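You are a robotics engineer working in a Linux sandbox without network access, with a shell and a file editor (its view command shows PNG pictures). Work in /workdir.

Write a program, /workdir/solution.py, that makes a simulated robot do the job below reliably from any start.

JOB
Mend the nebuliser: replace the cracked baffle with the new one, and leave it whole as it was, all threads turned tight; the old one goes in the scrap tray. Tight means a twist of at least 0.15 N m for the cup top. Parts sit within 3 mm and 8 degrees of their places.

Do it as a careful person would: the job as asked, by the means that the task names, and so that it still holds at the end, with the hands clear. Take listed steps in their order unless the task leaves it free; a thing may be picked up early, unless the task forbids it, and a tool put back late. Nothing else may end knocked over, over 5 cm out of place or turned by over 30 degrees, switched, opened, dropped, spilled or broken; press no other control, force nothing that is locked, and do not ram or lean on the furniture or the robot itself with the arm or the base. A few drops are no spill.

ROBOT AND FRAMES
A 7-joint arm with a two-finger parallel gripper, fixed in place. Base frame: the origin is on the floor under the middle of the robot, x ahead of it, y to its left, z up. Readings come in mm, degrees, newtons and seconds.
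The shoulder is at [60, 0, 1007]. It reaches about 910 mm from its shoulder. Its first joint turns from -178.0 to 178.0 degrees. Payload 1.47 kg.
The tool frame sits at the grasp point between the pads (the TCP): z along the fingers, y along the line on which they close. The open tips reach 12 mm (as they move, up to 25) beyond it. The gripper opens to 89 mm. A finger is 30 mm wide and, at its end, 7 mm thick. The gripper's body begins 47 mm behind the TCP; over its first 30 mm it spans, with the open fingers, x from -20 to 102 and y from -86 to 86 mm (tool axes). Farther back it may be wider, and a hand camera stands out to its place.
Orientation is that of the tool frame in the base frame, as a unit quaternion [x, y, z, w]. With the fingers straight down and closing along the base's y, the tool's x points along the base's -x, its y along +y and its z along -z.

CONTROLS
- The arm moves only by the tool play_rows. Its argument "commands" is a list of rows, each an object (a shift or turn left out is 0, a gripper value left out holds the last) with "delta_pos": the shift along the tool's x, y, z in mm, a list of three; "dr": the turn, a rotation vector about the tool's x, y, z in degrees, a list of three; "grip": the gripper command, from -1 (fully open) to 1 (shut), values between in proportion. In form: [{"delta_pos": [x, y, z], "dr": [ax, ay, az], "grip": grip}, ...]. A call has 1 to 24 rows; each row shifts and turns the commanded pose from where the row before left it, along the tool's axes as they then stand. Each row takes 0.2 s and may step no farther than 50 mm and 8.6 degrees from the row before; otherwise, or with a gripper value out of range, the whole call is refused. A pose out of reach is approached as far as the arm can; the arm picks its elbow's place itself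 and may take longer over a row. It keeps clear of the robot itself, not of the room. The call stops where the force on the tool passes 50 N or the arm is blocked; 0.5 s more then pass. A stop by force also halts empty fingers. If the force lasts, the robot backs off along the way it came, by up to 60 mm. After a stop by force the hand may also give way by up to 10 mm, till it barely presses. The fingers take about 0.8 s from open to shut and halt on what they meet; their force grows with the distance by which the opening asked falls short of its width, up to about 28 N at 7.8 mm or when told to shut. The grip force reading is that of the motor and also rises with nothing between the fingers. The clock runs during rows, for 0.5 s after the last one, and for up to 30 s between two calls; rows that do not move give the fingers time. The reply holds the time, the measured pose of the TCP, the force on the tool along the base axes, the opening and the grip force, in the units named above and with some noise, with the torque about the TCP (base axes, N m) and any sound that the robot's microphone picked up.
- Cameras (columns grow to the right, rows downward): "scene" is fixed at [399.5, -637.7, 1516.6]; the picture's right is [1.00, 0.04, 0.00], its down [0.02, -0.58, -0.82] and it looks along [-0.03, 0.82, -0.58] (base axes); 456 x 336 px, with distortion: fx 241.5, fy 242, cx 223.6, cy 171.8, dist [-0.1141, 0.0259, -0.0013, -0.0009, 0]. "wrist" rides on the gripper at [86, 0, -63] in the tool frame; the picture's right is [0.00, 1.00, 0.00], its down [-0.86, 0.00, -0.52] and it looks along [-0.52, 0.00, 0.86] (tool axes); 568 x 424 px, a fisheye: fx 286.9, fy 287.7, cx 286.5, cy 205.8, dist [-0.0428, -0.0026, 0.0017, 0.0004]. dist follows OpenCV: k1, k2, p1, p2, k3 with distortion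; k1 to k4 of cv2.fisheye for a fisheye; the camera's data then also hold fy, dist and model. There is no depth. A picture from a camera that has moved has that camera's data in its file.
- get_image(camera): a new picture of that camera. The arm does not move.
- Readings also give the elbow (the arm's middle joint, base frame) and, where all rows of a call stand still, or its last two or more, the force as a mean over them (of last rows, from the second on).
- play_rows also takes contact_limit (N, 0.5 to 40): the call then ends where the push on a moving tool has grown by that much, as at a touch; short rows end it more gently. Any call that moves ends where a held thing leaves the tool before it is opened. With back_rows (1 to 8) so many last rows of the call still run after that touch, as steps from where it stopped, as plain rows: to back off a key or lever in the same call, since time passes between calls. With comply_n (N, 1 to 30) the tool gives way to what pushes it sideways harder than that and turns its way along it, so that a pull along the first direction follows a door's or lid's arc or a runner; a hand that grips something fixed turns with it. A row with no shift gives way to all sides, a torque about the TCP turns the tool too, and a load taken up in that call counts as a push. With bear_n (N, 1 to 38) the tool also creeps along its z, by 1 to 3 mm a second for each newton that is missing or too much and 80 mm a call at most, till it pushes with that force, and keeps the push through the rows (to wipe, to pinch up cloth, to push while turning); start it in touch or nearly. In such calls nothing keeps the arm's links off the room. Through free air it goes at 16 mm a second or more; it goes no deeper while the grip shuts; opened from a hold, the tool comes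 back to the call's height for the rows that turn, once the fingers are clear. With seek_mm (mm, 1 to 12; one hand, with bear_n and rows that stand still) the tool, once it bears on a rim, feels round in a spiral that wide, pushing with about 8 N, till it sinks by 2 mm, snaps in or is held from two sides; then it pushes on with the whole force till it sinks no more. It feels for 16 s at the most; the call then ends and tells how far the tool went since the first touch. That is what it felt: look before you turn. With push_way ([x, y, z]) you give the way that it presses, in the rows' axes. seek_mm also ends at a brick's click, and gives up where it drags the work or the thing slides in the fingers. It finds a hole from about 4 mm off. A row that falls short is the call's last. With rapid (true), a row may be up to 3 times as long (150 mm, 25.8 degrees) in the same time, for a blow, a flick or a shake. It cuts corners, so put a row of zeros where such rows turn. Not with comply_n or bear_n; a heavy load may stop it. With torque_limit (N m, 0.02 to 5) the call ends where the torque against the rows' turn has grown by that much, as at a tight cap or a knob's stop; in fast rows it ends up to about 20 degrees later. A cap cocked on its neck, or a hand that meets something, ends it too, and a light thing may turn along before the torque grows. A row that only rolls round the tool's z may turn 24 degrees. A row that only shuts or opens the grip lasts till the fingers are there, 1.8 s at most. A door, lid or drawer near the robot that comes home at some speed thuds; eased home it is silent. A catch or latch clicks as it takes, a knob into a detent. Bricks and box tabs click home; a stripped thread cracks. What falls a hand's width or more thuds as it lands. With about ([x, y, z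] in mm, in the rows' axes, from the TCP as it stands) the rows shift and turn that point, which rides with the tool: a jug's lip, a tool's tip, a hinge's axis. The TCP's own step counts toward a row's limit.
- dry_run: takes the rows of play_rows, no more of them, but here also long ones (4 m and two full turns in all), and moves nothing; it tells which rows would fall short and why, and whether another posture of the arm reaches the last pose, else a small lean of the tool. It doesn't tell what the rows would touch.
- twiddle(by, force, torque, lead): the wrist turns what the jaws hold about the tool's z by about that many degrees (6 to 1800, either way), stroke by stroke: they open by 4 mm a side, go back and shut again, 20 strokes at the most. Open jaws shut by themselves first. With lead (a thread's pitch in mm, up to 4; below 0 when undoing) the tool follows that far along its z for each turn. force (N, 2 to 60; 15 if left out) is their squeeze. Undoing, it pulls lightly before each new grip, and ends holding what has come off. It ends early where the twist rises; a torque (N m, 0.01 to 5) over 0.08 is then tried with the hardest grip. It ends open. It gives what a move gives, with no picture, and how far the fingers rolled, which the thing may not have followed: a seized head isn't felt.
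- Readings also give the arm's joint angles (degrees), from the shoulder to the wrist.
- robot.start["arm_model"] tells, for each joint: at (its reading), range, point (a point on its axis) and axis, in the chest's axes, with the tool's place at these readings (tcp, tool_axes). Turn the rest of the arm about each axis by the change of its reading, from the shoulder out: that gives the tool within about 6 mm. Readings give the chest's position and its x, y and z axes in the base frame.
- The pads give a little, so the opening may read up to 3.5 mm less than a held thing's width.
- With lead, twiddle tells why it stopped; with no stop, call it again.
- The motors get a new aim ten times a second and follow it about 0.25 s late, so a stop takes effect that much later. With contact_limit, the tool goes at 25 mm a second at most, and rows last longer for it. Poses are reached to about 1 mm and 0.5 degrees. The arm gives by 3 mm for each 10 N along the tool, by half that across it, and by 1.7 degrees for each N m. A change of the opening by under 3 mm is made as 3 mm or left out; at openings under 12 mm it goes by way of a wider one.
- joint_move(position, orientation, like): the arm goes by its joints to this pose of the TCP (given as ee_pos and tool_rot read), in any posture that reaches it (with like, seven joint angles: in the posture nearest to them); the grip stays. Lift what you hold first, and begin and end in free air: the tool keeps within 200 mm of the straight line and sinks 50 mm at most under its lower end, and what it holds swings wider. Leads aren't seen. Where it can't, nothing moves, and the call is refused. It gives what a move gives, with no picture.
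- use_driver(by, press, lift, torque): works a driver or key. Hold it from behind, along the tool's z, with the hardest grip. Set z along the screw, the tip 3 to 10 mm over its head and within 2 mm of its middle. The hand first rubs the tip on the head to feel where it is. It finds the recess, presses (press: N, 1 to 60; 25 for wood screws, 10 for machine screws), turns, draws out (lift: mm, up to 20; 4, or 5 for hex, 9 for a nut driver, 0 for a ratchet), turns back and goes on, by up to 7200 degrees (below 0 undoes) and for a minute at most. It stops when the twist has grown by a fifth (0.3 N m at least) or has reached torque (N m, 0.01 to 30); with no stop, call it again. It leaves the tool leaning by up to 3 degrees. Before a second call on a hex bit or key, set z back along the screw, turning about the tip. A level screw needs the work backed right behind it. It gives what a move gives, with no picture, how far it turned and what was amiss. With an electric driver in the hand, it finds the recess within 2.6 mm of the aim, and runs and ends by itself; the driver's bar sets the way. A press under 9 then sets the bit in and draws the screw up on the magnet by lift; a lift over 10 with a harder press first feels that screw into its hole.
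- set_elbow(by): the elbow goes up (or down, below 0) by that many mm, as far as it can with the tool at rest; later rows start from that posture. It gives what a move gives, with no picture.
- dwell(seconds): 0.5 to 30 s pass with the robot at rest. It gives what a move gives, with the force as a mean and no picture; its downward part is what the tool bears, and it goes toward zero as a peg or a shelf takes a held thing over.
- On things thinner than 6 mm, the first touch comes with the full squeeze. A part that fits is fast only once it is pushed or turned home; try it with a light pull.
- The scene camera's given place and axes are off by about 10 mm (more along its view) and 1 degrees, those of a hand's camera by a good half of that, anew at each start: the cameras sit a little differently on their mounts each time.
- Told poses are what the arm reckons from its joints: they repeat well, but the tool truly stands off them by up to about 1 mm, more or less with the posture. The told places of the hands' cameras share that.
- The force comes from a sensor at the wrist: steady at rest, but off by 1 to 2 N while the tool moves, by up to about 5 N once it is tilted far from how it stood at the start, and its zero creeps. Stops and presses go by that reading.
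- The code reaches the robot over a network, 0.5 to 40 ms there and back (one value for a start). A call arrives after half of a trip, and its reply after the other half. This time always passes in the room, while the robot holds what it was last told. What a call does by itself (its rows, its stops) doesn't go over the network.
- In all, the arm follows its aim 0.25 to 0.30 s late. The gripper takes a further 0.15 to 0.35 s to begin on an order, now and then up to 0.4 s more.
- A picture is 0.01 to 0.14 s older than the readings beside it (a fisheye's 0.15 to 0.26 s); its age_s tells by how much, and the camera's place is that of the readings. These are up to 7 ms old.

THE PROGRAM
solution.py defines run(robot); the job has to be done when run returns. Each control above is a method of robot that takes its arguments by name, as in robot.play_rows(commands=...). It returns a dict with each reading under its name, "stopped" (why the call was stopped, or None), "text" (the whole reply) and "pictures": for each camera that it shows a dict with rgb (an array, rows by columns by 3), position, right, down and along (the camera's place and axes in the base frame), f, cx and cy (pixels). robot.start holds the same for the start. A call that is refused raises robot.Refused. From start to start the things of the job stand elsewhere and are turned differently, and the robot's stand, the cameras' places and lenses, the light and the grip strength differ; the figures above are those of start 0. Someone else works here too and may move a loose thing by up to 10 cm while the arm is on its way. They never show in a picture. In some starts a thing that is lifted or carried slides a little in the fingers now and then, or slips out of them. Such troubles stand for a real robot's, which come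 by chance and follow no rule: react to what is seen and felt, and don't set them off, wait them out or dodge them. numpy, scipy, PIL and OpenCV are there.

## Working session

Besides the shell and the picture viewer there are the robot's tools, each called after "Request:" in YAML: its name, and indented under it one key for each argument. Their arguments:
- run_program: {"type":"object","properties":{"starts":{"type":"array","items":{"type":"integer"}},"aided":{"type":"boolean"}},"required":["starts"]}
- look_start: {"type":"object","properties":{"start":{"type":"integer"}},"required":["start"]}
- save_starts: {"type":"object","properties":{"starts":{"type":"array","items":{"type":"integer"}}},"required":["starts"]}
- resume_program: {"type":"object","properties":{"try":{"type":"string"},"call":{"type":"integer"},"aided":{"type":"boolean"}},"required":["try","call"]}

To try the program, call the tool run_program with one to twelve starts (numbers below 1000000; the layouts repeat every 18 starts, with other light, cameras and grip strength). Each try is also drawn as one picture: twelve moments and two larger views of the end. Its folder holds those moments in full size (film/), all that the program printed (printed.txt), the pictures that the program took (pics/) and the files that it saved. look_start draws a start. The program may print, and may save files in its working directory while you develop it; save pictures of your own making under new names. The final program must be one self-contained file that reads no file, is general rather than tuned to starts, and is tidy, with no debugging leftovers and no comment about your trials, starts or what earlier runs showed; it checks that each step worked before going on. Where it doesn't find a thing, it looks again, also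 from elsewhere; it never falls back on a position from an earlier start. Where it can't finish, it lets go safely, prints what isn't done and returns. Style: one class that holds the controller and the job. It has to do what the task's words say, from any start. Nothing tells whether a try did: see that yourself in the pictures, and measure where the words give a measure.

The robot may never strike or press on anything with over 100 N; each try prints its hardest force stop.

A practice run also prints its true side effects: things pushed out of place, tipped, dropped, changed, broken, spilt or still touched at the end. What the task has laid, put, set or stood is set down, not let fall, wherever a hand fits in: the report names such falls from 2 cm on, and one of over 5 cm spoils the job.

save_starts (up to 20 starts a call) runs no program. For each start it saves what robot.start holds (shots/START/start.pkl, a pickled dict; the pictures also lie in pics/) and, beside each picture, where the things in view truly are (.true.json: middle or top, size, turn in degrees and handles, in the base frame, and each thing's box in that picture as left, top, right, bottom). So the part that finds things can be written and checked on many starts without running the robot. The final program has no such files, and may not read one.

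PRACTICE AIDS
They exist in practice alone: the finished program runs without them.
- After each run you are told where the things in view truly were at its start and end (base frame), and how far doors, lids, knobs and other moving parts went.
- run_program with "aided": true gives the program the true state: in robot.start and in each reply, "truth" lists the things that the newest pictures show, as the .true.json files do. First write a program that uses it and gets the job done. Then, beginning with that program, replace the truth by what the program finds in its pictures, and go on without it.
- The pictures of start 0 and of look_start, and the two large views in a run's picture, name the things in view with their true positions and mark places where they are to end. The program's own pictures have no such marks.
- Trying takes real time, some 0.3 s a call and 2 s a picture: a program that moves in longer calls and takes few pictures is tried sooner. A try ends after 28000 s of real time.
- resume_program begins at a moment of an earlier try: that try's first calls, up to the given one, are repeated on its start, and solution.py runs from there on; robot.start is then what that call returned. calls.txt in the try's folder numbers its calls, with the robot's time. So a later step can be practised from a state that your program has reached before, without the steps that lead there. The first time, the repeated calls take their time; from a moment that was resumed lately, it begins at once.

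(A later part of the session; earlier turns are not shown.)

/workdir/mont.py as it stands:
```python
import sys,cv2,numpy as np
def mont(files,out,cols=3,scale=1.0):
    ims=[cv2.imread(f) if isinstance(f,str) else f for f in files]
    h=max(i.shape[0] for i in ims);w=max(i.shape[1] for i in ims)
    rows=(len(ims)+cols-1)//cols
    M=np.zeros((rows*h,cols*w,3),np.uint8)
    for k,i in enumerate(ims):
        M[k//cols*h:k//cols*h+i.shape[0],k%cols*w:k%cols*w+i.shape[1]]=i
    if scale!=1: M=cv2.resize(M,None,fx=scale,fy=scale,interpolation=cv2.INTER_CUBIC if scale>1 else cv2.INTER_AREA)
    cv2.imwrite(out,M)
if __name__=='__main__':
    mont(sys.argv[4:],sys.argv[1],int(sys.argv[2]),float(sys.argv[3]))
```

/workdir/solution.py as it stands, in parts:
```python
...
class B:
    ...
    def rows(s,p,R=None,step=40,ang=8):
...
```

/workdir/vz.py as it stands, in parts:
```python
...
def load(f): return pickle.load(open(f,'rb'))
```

```bash
cd /workdir; cat > aided.py <<'E'
import numpy as np, cv2, pickle
from scipy.spatial.transform import Rotation as Rot
TABLE=740.
UP=np.array([0,0,1.])
NAMES=dict(mouth='mouthpiece',top='cup top',guard='spray guard',old='cracked baffle',new='new baffle')
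SEAT=dict(mouth=879,top=845,guard=835,old=832,new=832)
HOLD=dict(mouth=29,top=28,guard=47,old=50,new=50)
WID=dict(mouth=27,top=45,guard=23,old=15,new=15)
ENTRY=dict(mouth=891,top=854,guard=872,old=854,new=850)
def hand(h,lean=0):
    return (Rot.from_euler('z',h,degrees=True)*Rot.from_euler('y',-lean,degrees=True)).as_matrix()@np.diag([1.,-1,-1])
def way(a): return np.array([np.cos(np.radians(a)),np.sin(np.radians(a)),0])
def wrap(a): return (a+180)%360-180
class Stop(Exception): pass
class J:
    def __init__(s,robot):
        s.r=robot; s.last=robot.start; s.T={}; s.n=0; s.pics=[]; s.held=None; s.see(robot.start)
    def see(s,r):
        for x in r.get('truth') or []:
            o=s.T.get(x['name']); k='centre' if 'centre' in x else 'top'
            if o and x['name']!=NAMES.get(s.held) and np.linalg.norm(np.subtract(o[k],x[k]))>2.5 and x['name'] not in s.__dict__.get('mine',[]): print('MOVED',r['time'],x['name'],o[k],x[k],x.get('yaw'),x.get('tilt'))
            s.T[x['name']]=x
    def call(s,name,**k):
        s.n+=1
        if s.n>600: raise Stop('budget')
        r=getattr(s.r,name)(**k); s.last=r; s.see(r)
        x=[l for l in r['text'].split('\n') if not l.startswith(('mean force','chest','elbow','truth','pictures','time:','ee_pos','tool_rot','ft_force:','ft_torque:','width','grip_force','joint')) and 'as much as was asked' not in l]
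        if x: print('  #',s.n,r['time'],s.p,r['width'],x)
        return r
    p=property(lambda s:np.array(s.last['ee_pos']))
    R=property(lambda s:Rot.from_quat(s.last['tool_rot']).as_matrix())
    F=property(lambda s:np.array(s.last['ft_force']))
    h=property(lambda s:np.degrees(np.arctan2(s.R[0,1],-s.R[1,1])))
    def play(s,rows,**k): return s.call('play_rows',commands=rows,**k)
    def go(s,*pts,R=None,step=35,rest=1,**k):
        p0,R0=s.p,s.R; R=R0 if R is None else R; rows=[]
        for i,p in enumerate(pts):
            R1=R if i>=(len(pts)-1)//2 else R0
            rv=Rot.from_matrix(R0.T@R1).as_rotvec(degrees=True); d=np.array(p,float)-p0
            n=int(max(1,np.ceil(np.linalg.norm(d)/step),np.ceil(np.linalg.norm(rv)/8.4)))
            for j in range(n):
                Rj=R0@Rot.from_rotvec(rv*j/n,degrees=True).as_matrix()
                rows.append(dict(delta_pos=(Rj.T@d/n).tolist(),dr=(rv/n).tolist()))
            p0,R0=np.array(p,float),R1
        rows+=[{}]*rest
        for i in range(0,len(rows),24):
            if s.play(rows[i:i+24],**k)['stopped']: break
    def fine(s,p,tol=.45,n=3):
        for i in range(n):
            e=np.array(p)-s.p
            if np.hypot(*e[:2])<tol and abs(e[2])<1.2: break
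            s.play([dict(delta_pos=(s.R.T@e*.75).tolist())])
    def down(s,d,lim=2.5,step=2):
        n=int(min(24,max(1,np.ceil(abs(d)/step))))
        return s.play([dict(delta_pos=(s.R.T@[0,0,-d/n]).tolist())]*n,contact_limit=lim)['stopped']
    def width(s,w): s.play([dict(grip=float(np.clip(1-2*w/89,-1,1)))])
    def pic(s,tag):
        r=s.call('get_image',camera='wrist'); P=dict(r['pictures']['wrist'])
        P.update(ee=s.p,R=s.R,truth=r.get('truth'),known=dict(s.T),width=r['width'],tag=tag,held=s.held,png=cv2.imencode('.png',P.pop('rgb'))[1],time=r['time'])
        s.pics.append(P)
        if s.held:
            t=s.T[NAMES[s.held]]; print('  in hand',tag,s.held,(s.R.T@(np.array(t['centre'])-s.p)).round(1),t['tilt'],round(wrap(t['yaw']-s.h)),r['width'])
            if r['width']<5: raise Stop('dropped')
    def xy(s,part):
        t=s.T[NAMES[part]]; c=np.array(t['centre'])
        if part=='mouth': c=c+12*way(t['yaw']+90)
        if t['tilt']>10: raise Stop(f'{part} lies {t}')
        return np.array([c[0],c[1],t['foot_top_z'][0]])
    def cup(s):
        t=s.T['loan nebuliser']; c=np.array(t['centre'])+35.3*way(t['yaw']); c[2]=0; return c
    def over(s,p,R,z=945):
        a=s.p; z2=min(z,760+np.sqrt(max(0,632**2-(np.hypot(p[0]-60,p[1])-76)**2))); z1=min(z,760+np.sqrt(max(0,632**2-(np.hypot(a[0]-60,a[1])-76)**2)))
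        s.go([a[0],a[1],max(a[2],z1)],[p[0],p[1],max(p[2],z2)],p,R=R,rest=2)
    def grasp(s,part,h):
        R=hand(h); s.width(WID[part]+24)
        s.over(s.xy(part)+UP*(HOLD[part]+55),R); s.pic('look '+part)
        p=s.xy(part)+UP*HOLD[part]
        s.go(p+UP*40,R=R,rest=0); s.go(p,R=R,step=10,rest=0); s.fine(p); s.pic('around '+part)
        s.width(0); s.held=part; s.mine=[NAMES[part]]
    def lay(s,part,p,h):
        s.over(p+UP*(HOLD[part]+45),hand(h)); s.pic('spot '+part)
        s.go(p+UP*(HOLD[part]+14),rest=0); s.down(22); print('laid at',s.p[2]-p[2]-HOLD[part])
        s.width(WID[part]+22); s.held=None; s.go(s.p+UP*55,rest=2); s.pic('laid '+part)
    def place(s,part,h,depth):
        R=hand(h); z=ENTRY[part]+HOLD[part]
        s.over(s.cup()+UP*(z+35),R); s.pic('aim '+part)
        s.go(s.cup()+UP*(z+6),R=R,step=10,rest=0)
        c=s.cup()
        offs=[np.zeros(3)]+[1.3*way(a) for a in range(0,360,60)]+[2.5*way(a) for a in range(0,360,36)]
        for k,o in enumerate(offs):
            s.fine(c+o+UP*(z+4),n=2); s.down(s.p[2]-(depth+HOLD[part]-3)); d=s.p[2]-HOLD[part]; print('try',k,round(d,1),s.F)
            if d<depth+1.3: return
            s.go(s.p*[1,1,0]+UP*(z+4),step=6,rest=0)
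        raise Stop('no fit')
    def roll(s,a,lead=3,**k):
        n=int(np.ceil(abs(a)/14)); return s.play([dict(dr=[0,0,a/n],delta_pos=[0,0,a/n*lead/360])]*n,**k)
    def job(s):
        R=hand(0,31); s.call('joint_move',position=[410,0,1100],orientation=Rot.from_matrix(R).as_quat().tolist(),like=[0,-30,0,90,0,60,0]); print(s.last['joint angles'])
        s.play([{}]*2); s.pic('survey')
        c=s.cup(); az=np.degrees(np.arctan2(c[1],c[0]))
        s.go(c-60*way(az)+UP*1010,R=hand(az,25),rest=2); s.pic('cal')
        s.go(c+UP*990,R=hand(az-110),rest=2); s.pic('cal')
        s.go(c+UP*945,R=hand(az-60),rest=2); s.pic('cal')
        s.go(c+UP*980+60*way(az+90),R=hand(az+10),rest=2); s.pic('cal')
        s.go(c+UP*945,R=hand(az+120),rest=2); s.pic('cal')
        back=s.T['loan nebuliser']['yaw']+90
        nb=s.xy('new'); n=np.array(s.T['loan nebuliser']['centre'])
        y0=max(nb[1]+130,n[1]+200); x0=min(n[0]-20,540)
        spots=dict(mouth=np.array([x0,y0,TABLE]),top=np.array([x0+70,y0,TABLE]),guard=np.array([x0+30,y0+70,TABLE]))
        if n[0]>520:
            spots=dict(mouth=np.array([n[0]-75,n[1]+150,TABLE]),top=np.array([n[0]-75,n[1]-150,TABLE]),guard=spots['mouth'])
            t=np.array(s.T['scrap tray inside']['top'])
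            if np.hypot(*(t-spots['top'])[:2])<120: spots['top']=np.array([x0+60,y0+20,TABLE])
            if np.hypot(*(nb-spots['mouth'])[:2])<130: spots['mouth']=np.array([x0,y0+80,TABLE])
        print(spots)
        s.go(c+UP*965,R=hand(back)); s.grasp('mouth',back); z0=s.p[2]; s.pic('held mouth')
        for i in range(10):
            F=s.F; d=np.array([F[0]*.15,F[1]*.15,np.clip((7+F[2])*.45,0,3)])
            s.play([{'delta_pos':(s.R.T@d).tolist()}]+[{'dr':[0,0,a]} for a in (5,5,-5,-5,-5,-5,5,5)])
            if s.p[2]>z0+12: break
        s.go(s.p+UP*30,rest=2,step=10); s.pic('lifted mouth'); s.lay('mouth',spots['mouth'],50)
        s.over(s.cup()+UP*945,hand(az)); s.go(s.p,R=hand(az-150)); s.grasp('top',az-150)
        tq=[]
        for k in range(4):
            if k==0:
                s.roll(-4); tq.append(s.last['ft_torque'][2]); s.roll(-296)
            else: s.roll(-300 if k==1 else 200*-1)
            z=s.p[2]; s.down(-6,lim=4,step=1); print('stroke',k,tq,s.F,round(s.p[2]-z,1))
            if s.p[2]-z>3.5: break
            s.width(60); s.held=None; s.play([dict(dr=[0,0,20])]*(15 if k<2 else 10)); s.width(0); s.held='top'
        s.go(s.p+UP*55,rest=2,step=10); s.pic('lifted top'); s.go(s.p,R=hand(az)); s.lay('top',spots['top'],40 if spots['top'][1]>c[1] else -40)
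        s.over(s.cup()+UP*940,hand(back)); s.pic('open')
        for k in range(5):
            s.grasp('guard',back+k*17); s.go(s.p+UP*22,step=4,rest=2); s.pic('raised guard')
            along=s.T['cracked baffle']['centre'][2]>860; print('ALONG',along)
            if not along: break
            s.down(26); s.width(40); s.held=None; s.mine.append('cracked baffle')
        s.go(s.p+UP*35,rest=2,step=10); s.pic('lifted guard'); s.lay('guard',spots['guard'],50)
        s.over(s.cup()+UP*940,hand(back)); s.pic('open')
        s.grasp('old',back); s.go(s.p+UP*45,step=6,rest=2); s.pic('lifted old')
        t=np.array(s.T['scrap tray inside']['top']); ta=np.degrees(np.arctan2(t[1],t[0]))
        if np.hypot(t[0]-60,t[1])>680: t=t-20*way(ta)
        s.lay('old',t,ta)
        nb=s.xy('new'); s.over(nb+UP*140,hand(45)); s.pic('far new'); s.grasp('new',45); s.go(s.p+UP*40,rest=2); s.pic('lifted new')
        s.place('new',back,832); s.width(35); s.held=None; s.go(s.p+UP*55,rest=2); s.pic('fitted new')
        s.grasp('guard',50); s.go(s.p+UP*40,rest=2); s.pic('lifted guard')
        s.place('guard',back,835); s.width(42); s.held=None; s.go(s.p+UP*55,rest=2); s.pic('fitted guard')
        s.grasp('top',40 if spots['top'][1]>c[1] else -40); s.go(s.p+UP*40,rest=2); s.pic('lifted top')
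        s.over(s.cup()+UP*945,hand(az)); ENTRY['top']=872; s.go(s.p,R=hand(az+150)); s.place('top',az+150,851.3)
        s.play([dict(delta_pos=[0,0,1.5])])
        for a in (300,300,80):
            r=s.roll(a,torque_limit=.13); print('screw',s.p,s.F,s.last['ft_torque'])
            if a==80 or r['stopped']: break
            s.width(60); s.held=None; s.play([dict(dr=[0,0,-20])]*15); s.width(0); s.held='top'
        out=[]
        for i in range(60):
            t=s.last['ft_torque'][2]; out.append(t)
            if t>.38: break
            s.roll(5 if t<.1 else 1.5 if t<.22 else .8)
        print(out); s.width(62); s.held=None; s.go(s.p+UP*60,rest=2); s.pic('fitted top')
        s.go(s.p,R=hand(az))
        s.grasp('mouth',s.T['mouthpiece']['yaw']+90); s.go(s.p+UP*40,rest=2); s.pic('lifted mouth')
        back=s.T['loan nebuliser']['yaw']+90
        s.place('mouth',back,888.7)
        for n in (8,12,16,20,24):
            r=s.play([{'dr':[0,0,a]} for a in (4,4,-4,-4,-4,-4,4,4,0,0)],bear_n=n,comply_n=2); print('press',n,s.p[2]-29,s.F,round(s.h-back,1))
            if 'snap' in r['text']: break
        s.pic('pressed mouth'); s.width(50); s.held=None; s.go(s.p+UP*60,rest=2); s.pic('fitted mouth')
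def run(robot):
    j=J(robot)
    try: j.job()
    except Stop as e:
        print('STOP',e); j.held=None; j.n=0
        j.call('dwell',seconds=3); j.go([j.p[0]-60,j.p[1],1000],R=hand(0,25),rest=2); j.pic('after')
    finally: pickle.dump(j.pics,open('pics.pkl','wb'))
E
cp aided.py solution.py
```

```text
(no output)
```

Request:
run_program:
  starts: [2]
  aided: true

```text
start 2: the program crashed; ended at 5 s after 3 calls; force stops 0; side effects: none; picture: runs/013_start2/film.png
truly, at the start (base frame, mm): loan nebuliser middle [414.0, -106.0, 797.0], turned -93.0 degrees; new baffle middle [485.0, 113.0, 764.0], turned -84.0 degrees; cup top middle [413.0, -141.0, 868.0], turned -93.0 degrees; mouthpiece middle [400.0, -140.0, 898.0], turned -93.0 degrees; scrap tray inside top [552.0, -327.0, 744.0], turned -77.0 degrees; white spares tray middle [485.0, 113.0, 744.0], turned -84.0 degrees
truly, at the end (base frame, mm): loan nebuliser middle [414.0, -106.0, 797.0], turned -93.0 degrees; new baffle middle [485.0, 113.0, 764.0], turned -84.0 degrees; cup top middle [413.0, -141.0, 868.0], turned -93.0 degrees; mouthpiece middle [400.0, -140.0, 898.0], turned -93.0 degrees; scrap tray inside top [552.0, -327.0, 744.0], turned -77.0 degrees; white spares tray middle [485.0, 113.0, 744.0], turned -84.0 degrees
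[47.7, -60.5, -29.0, 143.9, -41.6, 66.6, 34.2]
Traceback (most recent call last):
  File "solution.py", line 171, in run
    try: j.job()
         ~~~~~^^
  File "solution.py", line 99, in job
    s.play([{}]*2); s.pic('survey')
                    ~~~~~^^^^^^^^^^
  File "solution.py", line 58, in pic
    r=s.call('get_image',camera='wrist'); P=dict(r['pictures']['wrist'])
  File "solution.py", line 28, in call
    if x: print('  #',s.n,r['time'],s.p,r['width'],x)
                          ~^^^^^^^^
KeyError: 'time'
```

```bash
cd /workdir; d=$(ls -d runs/* | tail -1); head -12 $d/printed.txt | cut -c1-250
```

```text
[47.7, -60.5, -29.0, 143.9, -41.6, 66.6, 34.2]
Traceback (most recent call last):
  File "solution.py", line 171, in run
    try: j.job()
         ~~~~~^^
  File "solution.py", line 99, in job
    s.play([{}]*2); s.pic('survey')
                    ~~~~~^^^^^^^^^^
```

```bash
cd /workdir; python3 - <<'E'
s=open('aided.py').read()
s=s.replace("r=getattr(s.r,name)(**k); s.last=r; s.see(r)\n","r=getattr(s.r,name)(**k)\n        if name=='get_image': s.see(r); return r\n        s.last=r; s.see(r)\n")
s=s.replace("print('MOVED',r['time']","print('MOVED',s.last['time']").replace("width=r['width'],tag","width=s.last['width'],tag").replace("time=r['time'])","time=s.last['time'])")
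s=s.replace("round(wrap(t['yaw']-s.h)),r['width'])","round(wrap(t['yaw']-s.h)),s.last['width'])").replace("if r['width']<5","if s.last['width']<5")
s=s.replace("""R=hand(0,31); s.call('joint_move',position=[410,0,1100],orientation=Rot.from_matrix(R).as_quat().tolist(),like=[0,-30,0,90,0,60,0]); print(s.last['joint angles'])
        s.play([{}]*2); s.pic('survey')""","""s.call('joint_move',position=[535,0,1127],orientation=[1,0,0,0],like=[0,0,0,90,0,90,0]); print(s.last['joint angles'])
        s.go([470,0,1130],R=hand(0,22),rest=2); s.pic('survey'); print(s.last['joint angles'])""")
open('aided.py','w').write(s)
E
cp aided.py solution.py
```

```text
(no output)
```

Request:
run_program:
  starts: [2]
  aided: true

```text
start 2: the program ran to its end; ended at 328 s after 228 calls; force stops 0; side effects: none; picture: runs/014_start2/film.png
truly, at the start (base frame, mm): loan nebuliser middle [414.0, -106.0, 797.0], turned -93.0 degrees; new baffle middle [485.0, 113.0, 764.0], turned -84.0 degrees; cup top middle [413.0, -141.0, 868.0], turned -93.0 degrees; mouthpiece middle [400.0, -140.0, 898.0], turned -93.0 degrees; scrap tray inside top [552.0, -327.0, 744.0], turned -77.0 degrees; white spares tray middle [485.0, 113.0, 744.0], turned -84.0 degrees
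truly, at the end (base frame, mm): loan nebuliser middle [414.0, -106.0, 797.0], turned -93.0 degrees; cup top middle [412.0, -141.0, 868.0], turned 85.0 degrees; mouthpiece middle [400.0, -139.0, 898.0], turned -98.0 degrees; cracked baffle middle [552.0, -327.0, 764.0], turned -134.0 degrees; scrap tray inside top [552.0, -327.0, 744.0], turned -77.0 degrees; scrap tray middle [552.0, -327.0, 755.0], turned -77.0 degrees; white spares tray middle [485.0, 113.0, 744.0], turned -84.0 degrees; nebuliser leaflet middle [784.0, -34.0, 873.0], turned -94.0 degrees
t-shirt [465.0, -568.0, 750.0] [466.0, -560.0, 771.0] -89.0 0
MOVED 285.7 folded green t-shirt [466.0, -560.0, 771.0] [465.0, -568.0, 750.0] -91.0 0
MOVED 286.4 folded green t-shirt [465.0, -568.0, 750.0] [466.0, -560.0, 771.0] -89.0 0
MOVED 286.4 folded green t-shirt [466.0, -560.0, 771.0] [465.0, -568.0, 750.0] -91.0 0
MOVED 287.2 folded green t-shirt [465.0, -568.0, 750.0] [466.0, -560.0, 771.0] -89.0 0
MOVED 287.2 folded green t-shirt [466.0, -560.0, 771.0] [465.0, -568.0, 750.0] -91.0 0
MOVED 288.0 folded green t-shirt [465.0, -568.0, 750.0] [466.0, -560.0, 771.0] -89.0 0
MOVED 288.0 folded green t-shirt [466.0, -560.0, 771.0] [465.0, -568.0, 750.0] -91.0 0
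MOVED 288.7 folded green t-shirt [465.0, -568.0, 750.0] [466.0, -560.0, 771.0] -89.0 0
MOVED 288.7 folded green t-shirt [466.0, -560.0, 771.0] [465.0, -568.0, 750.0] -91.0 0
MOVED 289.5 folded green t-shirt [465.0, -568.0, 750.0] [466.0, -560.0, 771.0] -89.0 0
MOVED 289.5 folded green t-shirt [466.0, -560.0, 771.0] [465.0, -568.0, 750.0] -91.0 0
MOVED 290.2 folded green t-shirt [465.0, -568.0, 750.0] [466.0, -560.0, 771.0] -89.0 0
MOVED 290.2 folded green t-shirt [466.0, -560.0, 771.0] [465.0, -568.0, 750.0] -91.0 0
MOVED 291.0 folded green t-shirt [465.0, -568.0, 750.0] [466.0, -560.0, 771.0] -89.0 0
MOVED 291.0 folded green t-shirt [466.0, -560.0, 771.0] [465.0, -568.0, 750.0] -91.0 0
MOVED 291.7 folded green t-shirt [465.0, -568.0, 750.0] [466.0, -560.0, 771.0] -89.0 0
MOVED 291.7 folded green t-shirt [466.0, -560.0, 771.0] [465.0, -568.0, 750.0] -91.0 0
MOVED 292.5 folded green t-shirt [465.0, -568.0, 750.0] [466.0, -560.0, 771.0] -89.0 0
MOVED 292.5 folded green t-shirt [466.0, -560.0, 771.0] [465.0, -568.0, 750.0] -91.0 0
[0.02, 0.04, 0.03, 0.05, 0.12, 0.1, 0.15, 0.16, 0.16, 0.18, 0.21, 0.2, 0.24, 0.24, 0.22, 0.25, 0.27, 0.27, 0.28, 0.23, 0.29, 0.25, 0.25, 0.28, 0.26, 0.46]
MOVED 294.1 folded green t-shirt [465.0, -568.0, 750.0] [466.0, -560.0, 771.0] -89.0 0
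MOVED 294.1 folded green t-shirt [466.0, -560.0, 771.0] [465.0, -568.0, 750.0] -91.0 0
  in hand lifted mouth mouth [-11.6  -0.5  10.4] 0 -90 26.9
  in hand aim mouth mouth [-11.8  -0.6   9.4] 0 -90 26.9
MOVED 317.6 folded green t-shirt [465.0, -568.0, 750.0] [466.0, -560.0, 771.0] -89.0 0
try 0 889.6 [0.  0.4 0. ]
press 8 884.4 [-3.5  0.4  9. ] 0.1
press 12 882.6 [-0.6  1.1 11. ] 0.1
  # 224 325.2 [ 411.7 -141.1  906.6] 26.9 ['heard: snap']
press 16 877.6 [-1.5  0.2 16. ] 0.5
  in hand pressed mouth mouth [-11.9  -1.6   8.5] 0 -95 26.9
```

```bash
cd /workdir; d=$(ls -d runs/* | tail -1); head -12 $d/printed.txt | cut -c1-250
```

```text
[12.8, 0.6, -12.9, 89.9, 0.2, 89.4, 0.0]
[12.3, -30.4, -9.2, 125.4, -6.7, 63.0, 5.3]
{'mouth': array([394., 243., 740.]), 'top': array([464., 243., 740.]), 'guard': array([424., 313., 740.])}
  in hand held mouth mouth [-12.3  -0.1  10.3] 0 -90 26.9
  # 26 38.0 [ 411.9 -141.1  917. ] 26.9 ['heard: pop']
  in hand lifted mouth mouth [-12.7  -0.1  10.2] 0 -90 26.9
  in hand spot mouth mouth [-11.8  -0.5  10. ] 0 -89 26.9
laid at 0.2999999999999545
MOVED 68.4 folded green t-shirt [466.0, -560.0, 771.0] [465.0, -568.0, 750.0] -91.0 0
MOVED 68.4 folded green t-shirt [465.0, -568.0, 750.0] [466.0, -560.0, 771.0] -89.0 0
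MOVED 68.4 folded green t-shirt [466.0, -560.0, 771.0] [465.0, -568.0, 750.0] -91.0 0
MOVED 70.3 folded green t-shirt [465.0, -568.0, 750.0] [466.0, -560.0, 771.0] -89.0 0
```

```bash
cd /workdir; sed -i "s/if o and x\['name'\]!=NAMES/if o and 'shirt' not in x['name'] and x['name']!=NAMES/" aided.py; cp aided.py solution.py
```

```text
(no output)
```

Request:
run_program:
  starts: [3,9,10,16]
  aided: true

```text
start 3: the program ran to its end; ended at 340 s after 245 calls; force stops 0; side effects: none; picture: runs/015_start3/film.png
truly, at the start (base frame, mm): loan nebuliser middle [695.0, 22.0, 797.0], turned -103.0 degrees; new baffle middle [694.0, 281.0, 764.0], turned -98.0 degrees; cup top middle [688.0, -12.0, 868.0], turned -103.0 degrees; mouthpiece middle [676.0, -9.0, 898.0], turned -103.0 degrees; scrap tray inside top [717.0, -186.0, 744.0], turned -88.0 degrees
truly, at the end (base frame, mm): loan nebuliser middle [695.0, 22.0, 797.0], turned -104.0 degrees; cup top middle [687.0, -12.0, 868.0], turned 74.0 degrees; mouthpiece middle [675.0, -7.0, 898.0], turned -115.0 degrees; cracked baffle middle [698.0, -181.0, 764.0], turned -106.0 degrees; scrap tray inside top [717.0, -186.0, 744.0], turned -88.0 degrees; scrap tray middle [717.0, -186.0, 755.0], turned -88.0 degrees; nebuliser leaflet middle [968.0, -78.0, 873.0], turned -86.0 degrees; white spares tray middle [694.0, 281.0, 744.0], turned -98.0 degrees
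[7.2, 0.7, -7.4, 89.8, 0.3, 89.5, -0.1]
[7.2, -30.2, -5.3, 125.6, -3.9, 62.6, 3.1]
{'mouth': array([620., 172., 740.]), 'top': array([600., 431., 740.]), 'guard': array([540., 411., 740.])}
  in hand held mouth mouth [-12.4  -0.5  10.6] 0 -90 27.0
  # 27 38.6 [687.3 -12.4 918.2] 27.0 ['heard: pop']
  in hand lifted mouth mouth [-13.5  -0.5  11.1] 5 -90 27.0
  in hand spot mouth mouth [-13.1  -0.   11.3] 4 -90 27.0
laid at 1.7999999999999545
stroke 0 [-0.28] [-2.6 -0.7 -0.2] 0.0
stroke 1 [-0.28] [-1.3 -0.7 -0.8] 0.0
stroke 2 [-0.28] [-0.8  0.1 -0.1] 6.3
  in hand lifted top top [ 1.  -0.7  3.8] 0 -73 43.7
  in hand spot top top [ 0.4 -0.1  3.7] 0 -73 43.7
laid at -0.5
  in hand raised guard guard [-0.2 -0.5 28.7] 0 -90 22.8
ALONG False
  in hand lifted guard guard [-1.   0.  29.2] 0 -90 22.8
  in hand spot guard guard [-0.4 -0.9 28.6] 0 -90 22.8
laid at 0.39999999999997726
  in hand lifted old old [-1.   0.  30.1] 0 -91 14.8
  in hand spot old old [-0.2 -0.3 30. ] 0 -91 14.8
laid at 0.10000000000002274
  in hand lifted new new [ 0.6 -0.9 30.1] 0 -143 14.8
  in hand aim new new [ 0.2 -0.7 30.1] 0 -143 14.8
try 0 848.4 [-0.7 -0.5  0.3]
try 1 849.8 [-0.8 -0.4  1. ]
try 2 850.0 [-0.9 -0.5  0.7]
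try 3 849.1 [-0.7 -0.2  0.4]
try 4 831.8 [-0.9 -0.1  0.8]
  in hand lifted guard guard [ 0.7  0.  29. ] 0 -90 22.8
  in hand aim guard guard [ 0.4 -0.6 28.6] 0 -89 22.8
try 0 835.3 [-0.6 -0.1  0.9]
  in hand lifted top top [0.1 0.2 4.9] 0 -73 43.7
  in hand aim top top [0.6 0.3 5.1] 0 -73 43.7
try 0 850.5 [-0.3 -0.4  0.3]
screw [687.  -12.5 875.8] [-1.2  0.   2.6] [0.0, -0.07, 0.03]
screw [687.2 -12.  872.5] [-0.2 -0.8  0.3] [-0.01, -0.07, 0.01]
screw [686.9 -13.  872.6] [-2.7 -1.9  2.4] [0.26, 0.19, 0.03]
[0.03, 0.04, 0.02, 0.08, 0.13, 0.15, 0.17, 0.16, 0.18, 0.19, 0.21, 0.24, 0.26, 0.22, 0.26, 0.28, 0.26, 0.29, 0.29, 0.28, 0.28, 0.29, 0.27, 0.29, 0.29, 0.46]
  in hand lifted mouth mouth [-12.1  -0.7   8.7] 0 -91 27.0
  in hand aim mouth mouth [-12.7  -0.7   8.7] 1 -90 27.0
try 0 888.7 [-0.8 -0.3  0.9]
press 8 886.5 [-1.  -0.4  7.5] -0.0
press 12 883.0 [-3.2 -0.1 11.5] -0.1
press 16 882.2 [-2.4 -0.4 15.9] 0.3
  # 241 337.1 [686.5 -12.4 904.2] 26.2 ['heard: snap']
press 20 875.2 [-1.9 -0.2 19. ] 0.2
  in hand pressed mouth mouth [-11.6  -2.7   6.1] 0 -101 26.2

start 9: the program ran to its end; ended at 369 s after 253 calls; force stops 0; side effects: none; picture: runs/015_start9/film.png
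truly, at the start (base frame, mm): loan nebuliser middle [459.0, 67.0, 797.0], turned -107.0 degrees; new baffle middle [510.0, 365.0, 764.0], turned -25.0 degrees; cup top middle [448.0, 34.0, 868.0], turned -107.0 degrees; mouthpiece middle [437.0, 37.0, 898.0], turned -107.0 degrees; scrap tray inside top [536.0, -173.0, 744.0], turned -79.0 degrees; white spares tray middle [538.0, 333.0, 744.0], turned -96.0 degrees
truly, at the end (base frame, mm): loan nebuliser middle [459.0, 67.0, 797.0], turned -108.0 degrees; cup top middle [448.0, 34.0, 868.0], turned 75.0 degrees; mouthpiece middle [437.0, 37.0, 898.0], turned -107.0 degrees; cracked baffle middle [535.0, -173.0, 764.0], turned -109.0 degrees; scrap tray inside top [536.0, -173.0, 744.0], turned -79.0 degrees; scrap tray middle [536.0, -173.0, 755.0], turned -79.0 degrees; nebuliser leaflet middle [768.0, 27.0, 873.0], turned -89.0 degrees; white spares tray middle [538.0, 333.0, 744.0], turned -96.0 degrees
[22.3, 0.3, -22.5, 90.4, 0.2, 89.0, -0.2]
[21.5, -31.1, -15.7, 124.8, -11.7, 64.1, 9.7]
{'mouth': array([439., 495., 740.]), 'top': array([509., 495., 740.]), 'guard': array([469., 565., 740.])}
  in hand held mouth mouth [-12.3   0.3  10.1] 0 -90 27.0
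  # 25 37.9 [448.7  33.6 917.6] 27.0 ['heard: pop']
  in hand lifted mouth mouth [-13.1   0.3  10.1] 0 -90 27.0
  in hand spot mouth mouth [-12.8   0.8   9.6] 1 -90 27.0
laid at 0.6000000000000227
stroke 0 [-0.27] [-0.1 -0.3 -0.6] 0.0
stroke 1 [-0.27] [-0.3 -0.1 -0.4] 0.0
stroke 2 [-0.27] [-0.1 -0.2 -0.1] 5.8
  in hand lifted top top [0.3 0.1 5.4] 0 -81 44.5
  in hand spot top top [0.3 0.6 5.6] 0 -82 44.5
laid at 0.20000000000004547
  in hand raised guard guard [ 0.   0.1 28.1] 0 -90 22.8
ALONG False
  in hand lifted guard guard [-0.1  0.5 28.9] 0 -90 22.8
  in hand spot guard guard [-0.2  0.3 28.6] 0 -91 22.8
laid at 0.10000000000002274
  in hand lifted old old [-1.   0.3 28.8] 0 -90 14.8
  in hand spot old old [-1.3 -0.1 29.8] 0 -91 14.8
laid at -0.7999999999999545
  in hand lifted new new [-0.1  0.8 29.8] 0 -70 14.8
  in hand aim new new [-0.8  0.5 28.9] 0 -70 14.8
try 0 831.3 [ 0.1 -0.1  0.3]
  in hand lifted guard guard [ 0.6  0.3 28. ] 0 -91 22.8
  in hand aim guard guard [ 0.6  0.5 28.5] 0 -91 22.8
try 0 851.2 [ 0.2 -0.2  0. ]
try 1 870.7 [-0.3  0.   0.1]
try 2 870.6 [-0.1 -0.1 -0.2]
try 3 834.7 [-0.1 -0.2  0.6]
  in hand lifted top top [-0.7  0.2  5.6] 0 -81 44.5
  in hand aim top top [-0.7  0.1  4.7] 1 -81 44.5
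try 0 853.9 [-0.3 -0.4  0.6]
try 1 853.7 [-0.1 -0.4  0.3]
try 2 854.0 [ 0.2 -0.5  0.6]
try 3 850.7 [0.  0.  0.1]
screw [448.   33.5 876.2] [-1.7 -2.   3.6] [-0.02, -0.05, 0.02]
screw [448.   33.7 873.1] [-1.9 -2.5  0.4] [-0.08, -0.18, 0.03]
screw [448.2  33.7 872.1] [ 0.4 -0.1  0. ] [0.1, 0.13, 0.01]
[0.01, 0.02, 0.01, 0.02, 0.1, 0.1, 0.1, 0.14, 0.16, 0.17, 0.15, 0.2, 0.21, 0.21, 0.24, 0.23, 0.26, 0.27, 0.26, 0.27, 0.26, 0.27, 0.27, 0.26, 0.27, 0.28, 0.57]
  in hand lifted mouth mouth [-12.3  -0.1   9.2] 1 -91 27.0
  in hand aim mouth mouth [-12.    0.    9.4] 1 -91 27.0
try 0 888.3 [-0.4 -0.1  1. ]
press 8 884.4 [-0.4 -0.1  6.8] 0.4
press 12 882.6 [-2.6 -0.3 11. ] 0.5
  # 249 366.1 [448.8  33.5 907.1] 27.0 ['heard: snap']
press 16 878.1 [-2.1  0.  15.2] 0.6
  in hand pressed mouth mouth [-12.3   0.2   9.1] 0 -90 27.0

start 10: the program ran to its end; ended at 186 s after 122 calls; force stops 0; side effects: none; picture: runs/015_start10/film.png
truly, at the start (base frame, mm): loan nebuliser middle [600.0, -74.0, 797.0], turned -103.0 degrees; new baffle middle [544.0, 207.0, 764.0], turned -170.0 degrees; cup top middle [592.0, -108.0, 868.0], turned -103.0 degrees; mouthpiece middle [581.0, -105.0, 898.0], turned -103.0 degrees; scrap tray inside top [599.0, -285.0, 744.0], turned -98.0 degrees; scrap tray middle [599.0, -285.0, 755.0], turned -98.0 degrees
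truly, at the end (base frame, mm): loan nebuliser middle [599.0, -74.0, 797.0], turned -104.0 degrees; new baffle middle [562.0, 168.0, 764.0], turned -172.0 degrees; spray guard middle [540.0, 337.0, 758.0], turned -41.0 degrees; cup top middle [601.0, 357.0, 763.0], turned -23.0 degrees; mouthpiece middle [517.0, 66.0, 759.0], turned -40.0 degrees; cracked baffle middle [599.0, -285.0, 764.0], turned -131.0 degrees; scrap tray inside top [599.0, -285.0, 744.0], turned -98.0 degrees; white spares tray middle [566.0, 194.0, 744.0], turned -106.0 degrees
[-12.1, 0.9, 12.2, 89.6, 0.0, 89.7, -0.1]
[-11.7, -30.6, 8.9, 125.7, 5.9, 62.6, -4.6]
{'mouth': array([525.,  76., 740.]), 'top': array([600., 357., 740.]), 'guard': array([540., 337., 740.])}
  in hand held mouth mouth [-12.   -0.1   9.9] 0 -90 26.8
  # 27 40.6 [ 592.6 -107.4  918.9] 26.8 ['heard: pop']
  in hand lifted mouth mouth [-12.3  -0.4   9.7] 0 -90 26.8
  in hand spot mouth mouth [-12.6  -0.2  10.2] 0 -90 26.8
laid at 0.2999999999999545
stroke 0 [-0.25] [-3.8  0.6  0.1] 0.0
stroke 1 [-0.25] [ 0.5 -1.  -0.2] 0.0
stroke 2 [-0.25] [ 0.   0.4 -0.6] 6.1
  in hand lifted top top [ 0.7 -0.6  6.3] 0 -63 44.9
  in hand spot top top [0.  0.6 5.8] 0 -63 44.9
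laid at 1.1000000000000227
  in hand raised guard guard [-0.4  0.3 28.4] 0 -91 22.8
ALONG False
  in hand lifted guard guard [ 0.2  0.6 27.9] 0 -91 22.8
  in hand spot guard guard [-0.3 -0.1 28.8] 0 -91 22.8
laid at -0.20000000000004547
  in hand lifted old old [-0.2  0.3 29.7] 0 -91 14.8
  in hand spot old old [-0.1 -0.4 29.6] 1 -91 14.8
laid at -0.2999999999999545
MOVED 175.5 new baffle [544.0, 207.0, 764.0] [562.0, 168.0, 764.0] -172.0 0
  in hand lifted new new [-14.   40.1  69.9] 0 143 0.0
STOP dropped

start 16: the program ran to its end; ended at 325 s after 236 calls; force stops 0; side effects: none; picture: runs/015_start16/film.png
truly, at the start (base frame, mm): loan nebuliser middle [614.0, -132.0, 797.0], turned -80.0 degrees; new baffle middle [684.0, 109.0, 764.0], turned 1.0 degrees; cup top middle [620.0, -166.0, 868.0], turned -80.0 degrees; mouthpiece middle [608.0, -168.0, 898.0], turned -80.0 degrees; scrap tray inside top [665.0, -356.0, 744.0], turned -81.0 degrees
truly, at the end (base frame, mm): loan nebuliser middle [614.0, -132.0, 797.0], turned -81.0 degrees; cup top middle [619.0, -166.0, 868.0], turned 96.0 degrees; mouthpiece middle [607.0, -167.0, 898.0], turned -87.0 degrees; cracked baffle middle [648.0, -347.0, 764.0], turned -119.0 degrees; scrap tray inside top [665.0, -356.0, 744.0], turned -81.0 degrees; scrap tray middle [665.0, -356.0, 755.0], turned -81.0 degrees; nebuliser leaflet middle [904.0, -233.0, 873.0], turned -90.0 degrees; white spares tray middle [681.0, 76.0, 744.0], turned -67.0 degrees
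[-20.8, 0.7, 21.1, 89.8, -0.4, 89.6, 0.3]
[-20.1, -31.5, 14.7, 125.8, 11.2, 63.0, -8.9]
{'mouth': array([539.,  18., 740.]), 'top': array([ 539., -282.,  740.]), 'guard': array([540., 239., 740.])}
  in hand held mouth mouth [-10.8  -0.3   9.5] 0 -90 26.8
  # 25 37.8 [ 619.2 -166.5  916.8] 26.8 ['heard: pop']
  in hand lifted mouth mouth [-10.3  -0.2   8.7] 3 -90 26.8
  in hand spot mouth mouth [-9.5  0.2  8.2] 3 -91 26.8
laid at 0.20000000000004547
stroke 0 [-0.24] [-0.3 -1.   0.2] 0.0
stroke 1 [-0.24] [ 0.5 -2.7  0.4] 0.1
stroke 2 [-0.24] [ 0.1 -0.3 -0.5] 6.5
  in hand lifted top top [0.9 0.2 6.5] 0 -36 44.8
  in hand spot top top [0.9 0.  6.7] 0 -36 44.8
laid at 2.0
  in hand raised guard guard [-0.5 -0.1 28.3] 0 -91 22.8
ALONG False
  in hand lifted guard guard [ 0.1 -0.2 28. ] 0 -91 22.8
  in hand spot guard guard [-0.6  0.4 27.5] 0 -91 22.8
laid at -0.39999999999997726
  in hand lifted old old [-0.2  0.  30. ] 0 -91 14.8
  in hand spot old old [ 0.4 -0.2 29.7] 0 -92 14.8
laid at 0.0
  in hand lifted new new [-0.8  0.8 29. ] 0 -44 14.4
  in hand aim new new [-0.8  0.1 28.9] 1 -44 14.4
try 0 849.2 [-0.4 -0.5  0.5]
try 1 831.4 [-0.2 -0.3  0.4]
  in hand lifted guard guard [ 0.  -0.2 28.9] 0 -91 22.8
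  in hand aim guard guard [ 0.4  0.6 29. ] 1 -91 22.8
try 0 835.4 [ 0.1  0.  -0.1]
  in hand lifted top top [ 0.4 -0.3  5.7] 1 -36 44.8
  in hand aim top top [ 0.3 -0.2  5.8] 1 -37 44.8
try 0 852.2 [-0.5  0.   0.5]
screw [ 619.6 -166.3  877.7] [-0.6  2.2  2.2] [0.06, 0.0, 0.02]
screw [ 619.4 -166.5  874.4] [-0.3  2.5  0.2] [0.03, 0.02, 0.04]
screw [ 619.  -166.7  873.7] [-3.8  0.4  0.5] [0.02, -0.06, 0.03]
[0.03, 0.01, 0.04, 0.09, 0.11, 0.14, 0.16, 0.18, 0.19, 0.2, 0.21, 0.22, 0.25, 0.26, 0.22, 0.29, 0.29, 0.26, 0.26, 0.27, 0.27, 0.27, 0.28, 0.29, 0.59]
  in hand lifted mouth mouth [-12.6  -0.    9. ] 0 -90 26.8
  in hand aim mouth mouth [-11.9   0.2   9.1] 1 -91 26.8
try 0 889.1 [ 0.1 -0.1  0.1]
press 8 883.6 [-1.   0.2  8.3] 0.2
press 12 882.4 [-1.8  0.6 12.1] 0.2
  # 232 322.0 [ 619.3 -166.1  906.1] 26.8 ['heard: snap']
press 16 877.1 [-1.6  0.9 15.7] 0.1
  in hand pressed mouth mouth [-12.3  -1.1   8.1] 0 -96 26.8
```

```bash
cd /workdir; for d in runs/015*; do echo == $d; head -n -22 $d/printed.txt | cut -c1-200 | head -30; done
```

```text
== runs/015_start10
[-12.1, 0.9, 12.2, 89.6, 0.0, 89.7, -0.1]
[-11.7, -30.6, 8.9, 125.7, 5.9, 62.6, -4.6]
{'mouth': array([525.,  76., 740.]), 'top': array([600., 357., 740.]), 'guard': array([540., 337., 740.])}
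== runs/015_start16
[-20.8, 0.7, 21.1, 89.8, -0.4, 89.6, 0.3]
[-20.1, -31.5, 14.7, 125.8, 11.2, 63.0, -8.9]
{'mouth': array([539.,  18., 740.]), 'top': array([ 539., -282.,  740.]), 'guard': array([540., 239., 740.])}
  in hand held mouth mouth [-10.8  -0.3   9.5] 0 -90 26.8
  # 25 37.8 [ 619.2 -166.5  916.8] 26.8 ['heard: pop']
  in hand lifted mouth mouth [-10.3  -0.2   8.7] 3 -90 26.8
  in hand spot mouth mouth [-9.5  0.2  8.2] 3 -91 26.8
laid at 0.20000000000004547
stroke 0 [-0.24] [-0.3 -1.   0.2] 0.0
stroke 1 [-0.24] [ 0.5 -2.7  0.4] 0.1
stroke 2 [-0.24] [ 0.1 -0.3 -0.5] 6.5
  in hand lifted top top [0.9 0.2 6.5] 0 -36 44.8
  in hand spot top top [0.9 0.  6.7] 0 -36 44.8
laid at 2.0
  in hand raised guard guard [-0.5 -0.1 28.3] 0 -91 22.8
ALONG False
  in hand lifted guard guard [ 0.1 -0.2 28. ] 0 -91 22.8
  in hand spot guard guard [-0.6  0.4 27.5] 0 -91 22.8
laid at -0.39999999999997726
  in hand lifted old old [-0.2  0.  30. ] 0 -91 14.8
  in hand spot old old [ 0.4 -0.2 29.7] 0 -92 14.8
laid at 0.0
== runs/015_start3
[7.2, 0.7, -7.4, 89.8, 0.3, 89.5, -0.1]
[7.2, -30.2, -5.3, 125.6, -3.9, 62.6, 3.1]
{'mouth': array([620., 172., 740.]), 'top': array([600., 431., 740.]), 'guard': array([540., 411., 740.])}
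  in hand held mouth mouth [-12.4  -0.5  10.6] 0 -90 27.0
  # 27 38.6 [687.3 -12.4 918.2] 27.0 ['heard: pop']
  in hand lifted mouth mouth [-13.5  -0.5  11.1] 5 -90 27.0
  in hand spot mouth mouth [-13.1  -0.   11.3] 4 -90 27.0
laid at 1.7999999999999545
stroke 0 [-0.28] [-2.6 -0.7 -0.2] 0.0
stroke 1 [-0.28] [-1.3 -0.7 -0.8] 0.0
stroke 2 [-0.28] [-0.8  0.1 -0.1] 6.3
  in hand lifted top top [ 1.  -0.7  3.8] 0 -73 43.7
  in hand spot top top [ 0.4 -0.1  3.7] 0 -73 43.7
laid at -0.5
  in hand raised guard guard [-0.2 -0.5 28.7] 0 -90 22.8
ALONG False
  in hand lifted guard guard [-1.   0.  29.2] 0 -90 22.8
  in hand spot guard guard [-0.4 -0.9 28.6] 0 -90 22.8
laid at 0.39999999999997726
  in hand lifted old old [-1.   0.  30.1] 0 -91 14.8
  in hand spot old old [-0.2 -0.3 30. ] 0 -91 14.8
laid at 0.10000000000002274
  in hand lifted new new [ 0.6 -0.9 30.1] 0 -143 14.8
  in hand aim new new [ 0.2 -0.7 30.1] 0 -143 14.8
try 0 848.4 [-0.7 -0.5  0.3]
try 1 849.8 [-0.8 -0.4  1. ]
== runs/015_start9
[22.3, 0.3, -22.5, 90.4, 0.2, 89.0, -0.2]
[21.5, -31.1, -15.7, 124.8, -11.7, 64.1, 9.7]
{'mouth': array([439., 495., 740.]), 'top': array([509., 495., 740.]), 'guard': array([469., 565., 740.])}
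  in hand held mouth mouth [-12.3   0.3  10.1] 0 -90 27.0
  # 25 37.9 [448.7  33.6 917.6] 27.0 ['heard: pop']
  in hand lifted mouth mouth [-13.1   0.3  10.1] 0 -90 27.0
  in hand spot mouth mouth [-12.8   0.8   9.6] 1 -90 27.0
laid at 0.6000000000000227
stroke 0 [-0.27] [-0.1 -0.3 -0.6] 0.0
stroke 1 [-0.27] [-0.3 -0.1 -0.4] 0.0
stroke 2 [-0.27] [-0.1 -0.2 -0.1] 5.8
  in hand lifted top top [0.3 0.1 5.4] 0 -81 44.5
  in hand spot top top [0.3 0.6 5.6] 0 -82 44.5
laid at 0.20000000000004547
  in hand raised guard guard [ 0.   0.1 28.1] 0 -90 22.8
ALONG False
  in hand lifted guard guard [-0.1  0.5 28.9] 0 -90 22.8
  in hand spot guard guard [-0.2  0.3 28.6] 0 -91 22.8
laid at 0.10000000000002274
  in hand lifted old old [-1.   0.3 28.8] 0 -90 14.8
  in hand spot old old [-1.3 -0.1 29.8] 0 -91 14.8
laid at -0.7999999999999545
  in hand lifted new new [-0.1  0.8 29.8] 0 -70 14.8
  in hand aim new new [-0.8  0.5 28.9] 0 -70 14.8
try 0 831.3 [ 0.1 -0.1  0.3]
  in hand lifted guard guard [ 0.6  0.3 28. ] 0 -91 22.8
  in hand aim guard guard [ 0.6  0.5 28.5] 0 -91 22.8
```

```bash
cd /workdir; cat > ds.py <<'E'
import pickle,glob,cv2,numpy as np
from mont import mont
def pics(d):
    d=glob.glob(f'runs/*{d}')[-1] if not d.startswith('runs') else d
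    L=pickle.load(open(d+'/pics.pkl','rb'))
    for P in L: P['rgb']=cv2.imdecode(P['png'],1); P['run']=d
    return L
def bgr(P,label=True):
    im=np.ascontiguousarray(P['rgb'][...,::-1])
    if label: cv2.putText(im,P['run'][5:]+' '+P['tag'],(5,18),0,.6,(0,255,255),1)
    return im
E
python3 - <<'E'
from ds import *
L=pics('015_start10')
for P in L[-6:]: print(P['tag'],P['time'],P['ee'],[t['centre'] for t in P['truth'] if t['name']=='new baffle'])
L2=pics('015_start9'); print([P['tag'] for P in L2])
mont([bgr(pics(d)[0]) for d in ('014_start2','015_start3','015_start9','015_start10','015_start16')]+[bgr(P) for P in L[1:5]],'pics/a.png',3)
E
```

```text
laid old 166.8 [ 598.9 -284.7  848.9] [[544.0, 207.0, 764.0]]
far new 171.8 [544.4 206.5 883.3] [[544.0, 207.0, 764.0]]
look new 174.7 [543.6 207.7 848.5] [[544.0, 207.0, 764.0]]
around new 177.1 [543.9 206.9 793.4] [[562.0, 168.0, 764.0]]
lifted new 180.0 [543.8 206.5 833.8] [[562.0, 168.0, 764.0]]
after 185.9 [484.  205.2 999.5] [[562.0, 168.0, 764.0]]
['survey', 'cal', 'cal', 'cal', 'cal', 'cal', 'look mouth', 'around mouth', 'held mouth', 'lifted mouth', 'spot mouth', 'laid mouth', 'look top', 'around top', 'lifted top', 'spot top', 'laid top', 'open', 'look guard', 'around guard', 'raised guard', 'lifted guard', 'spot guard', 'laid guard', 'open', 'look old', 'around old', 'lifted old', 'spot old', 'laid old', 'far new', 'look new', 'around new', 'lifted new', 'aim new', 'fitted new', 'look guard', 'around guard', 'lifted guard', 'aim guard', 'fitted guard', 'look top', 'around top', 'lifted top', 'aim top', 'fitted top', 'look mouth', 'around mouth', 'lifted mouth', 'aim mouth', 'pressed mouth', 'fitted mouth']
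```

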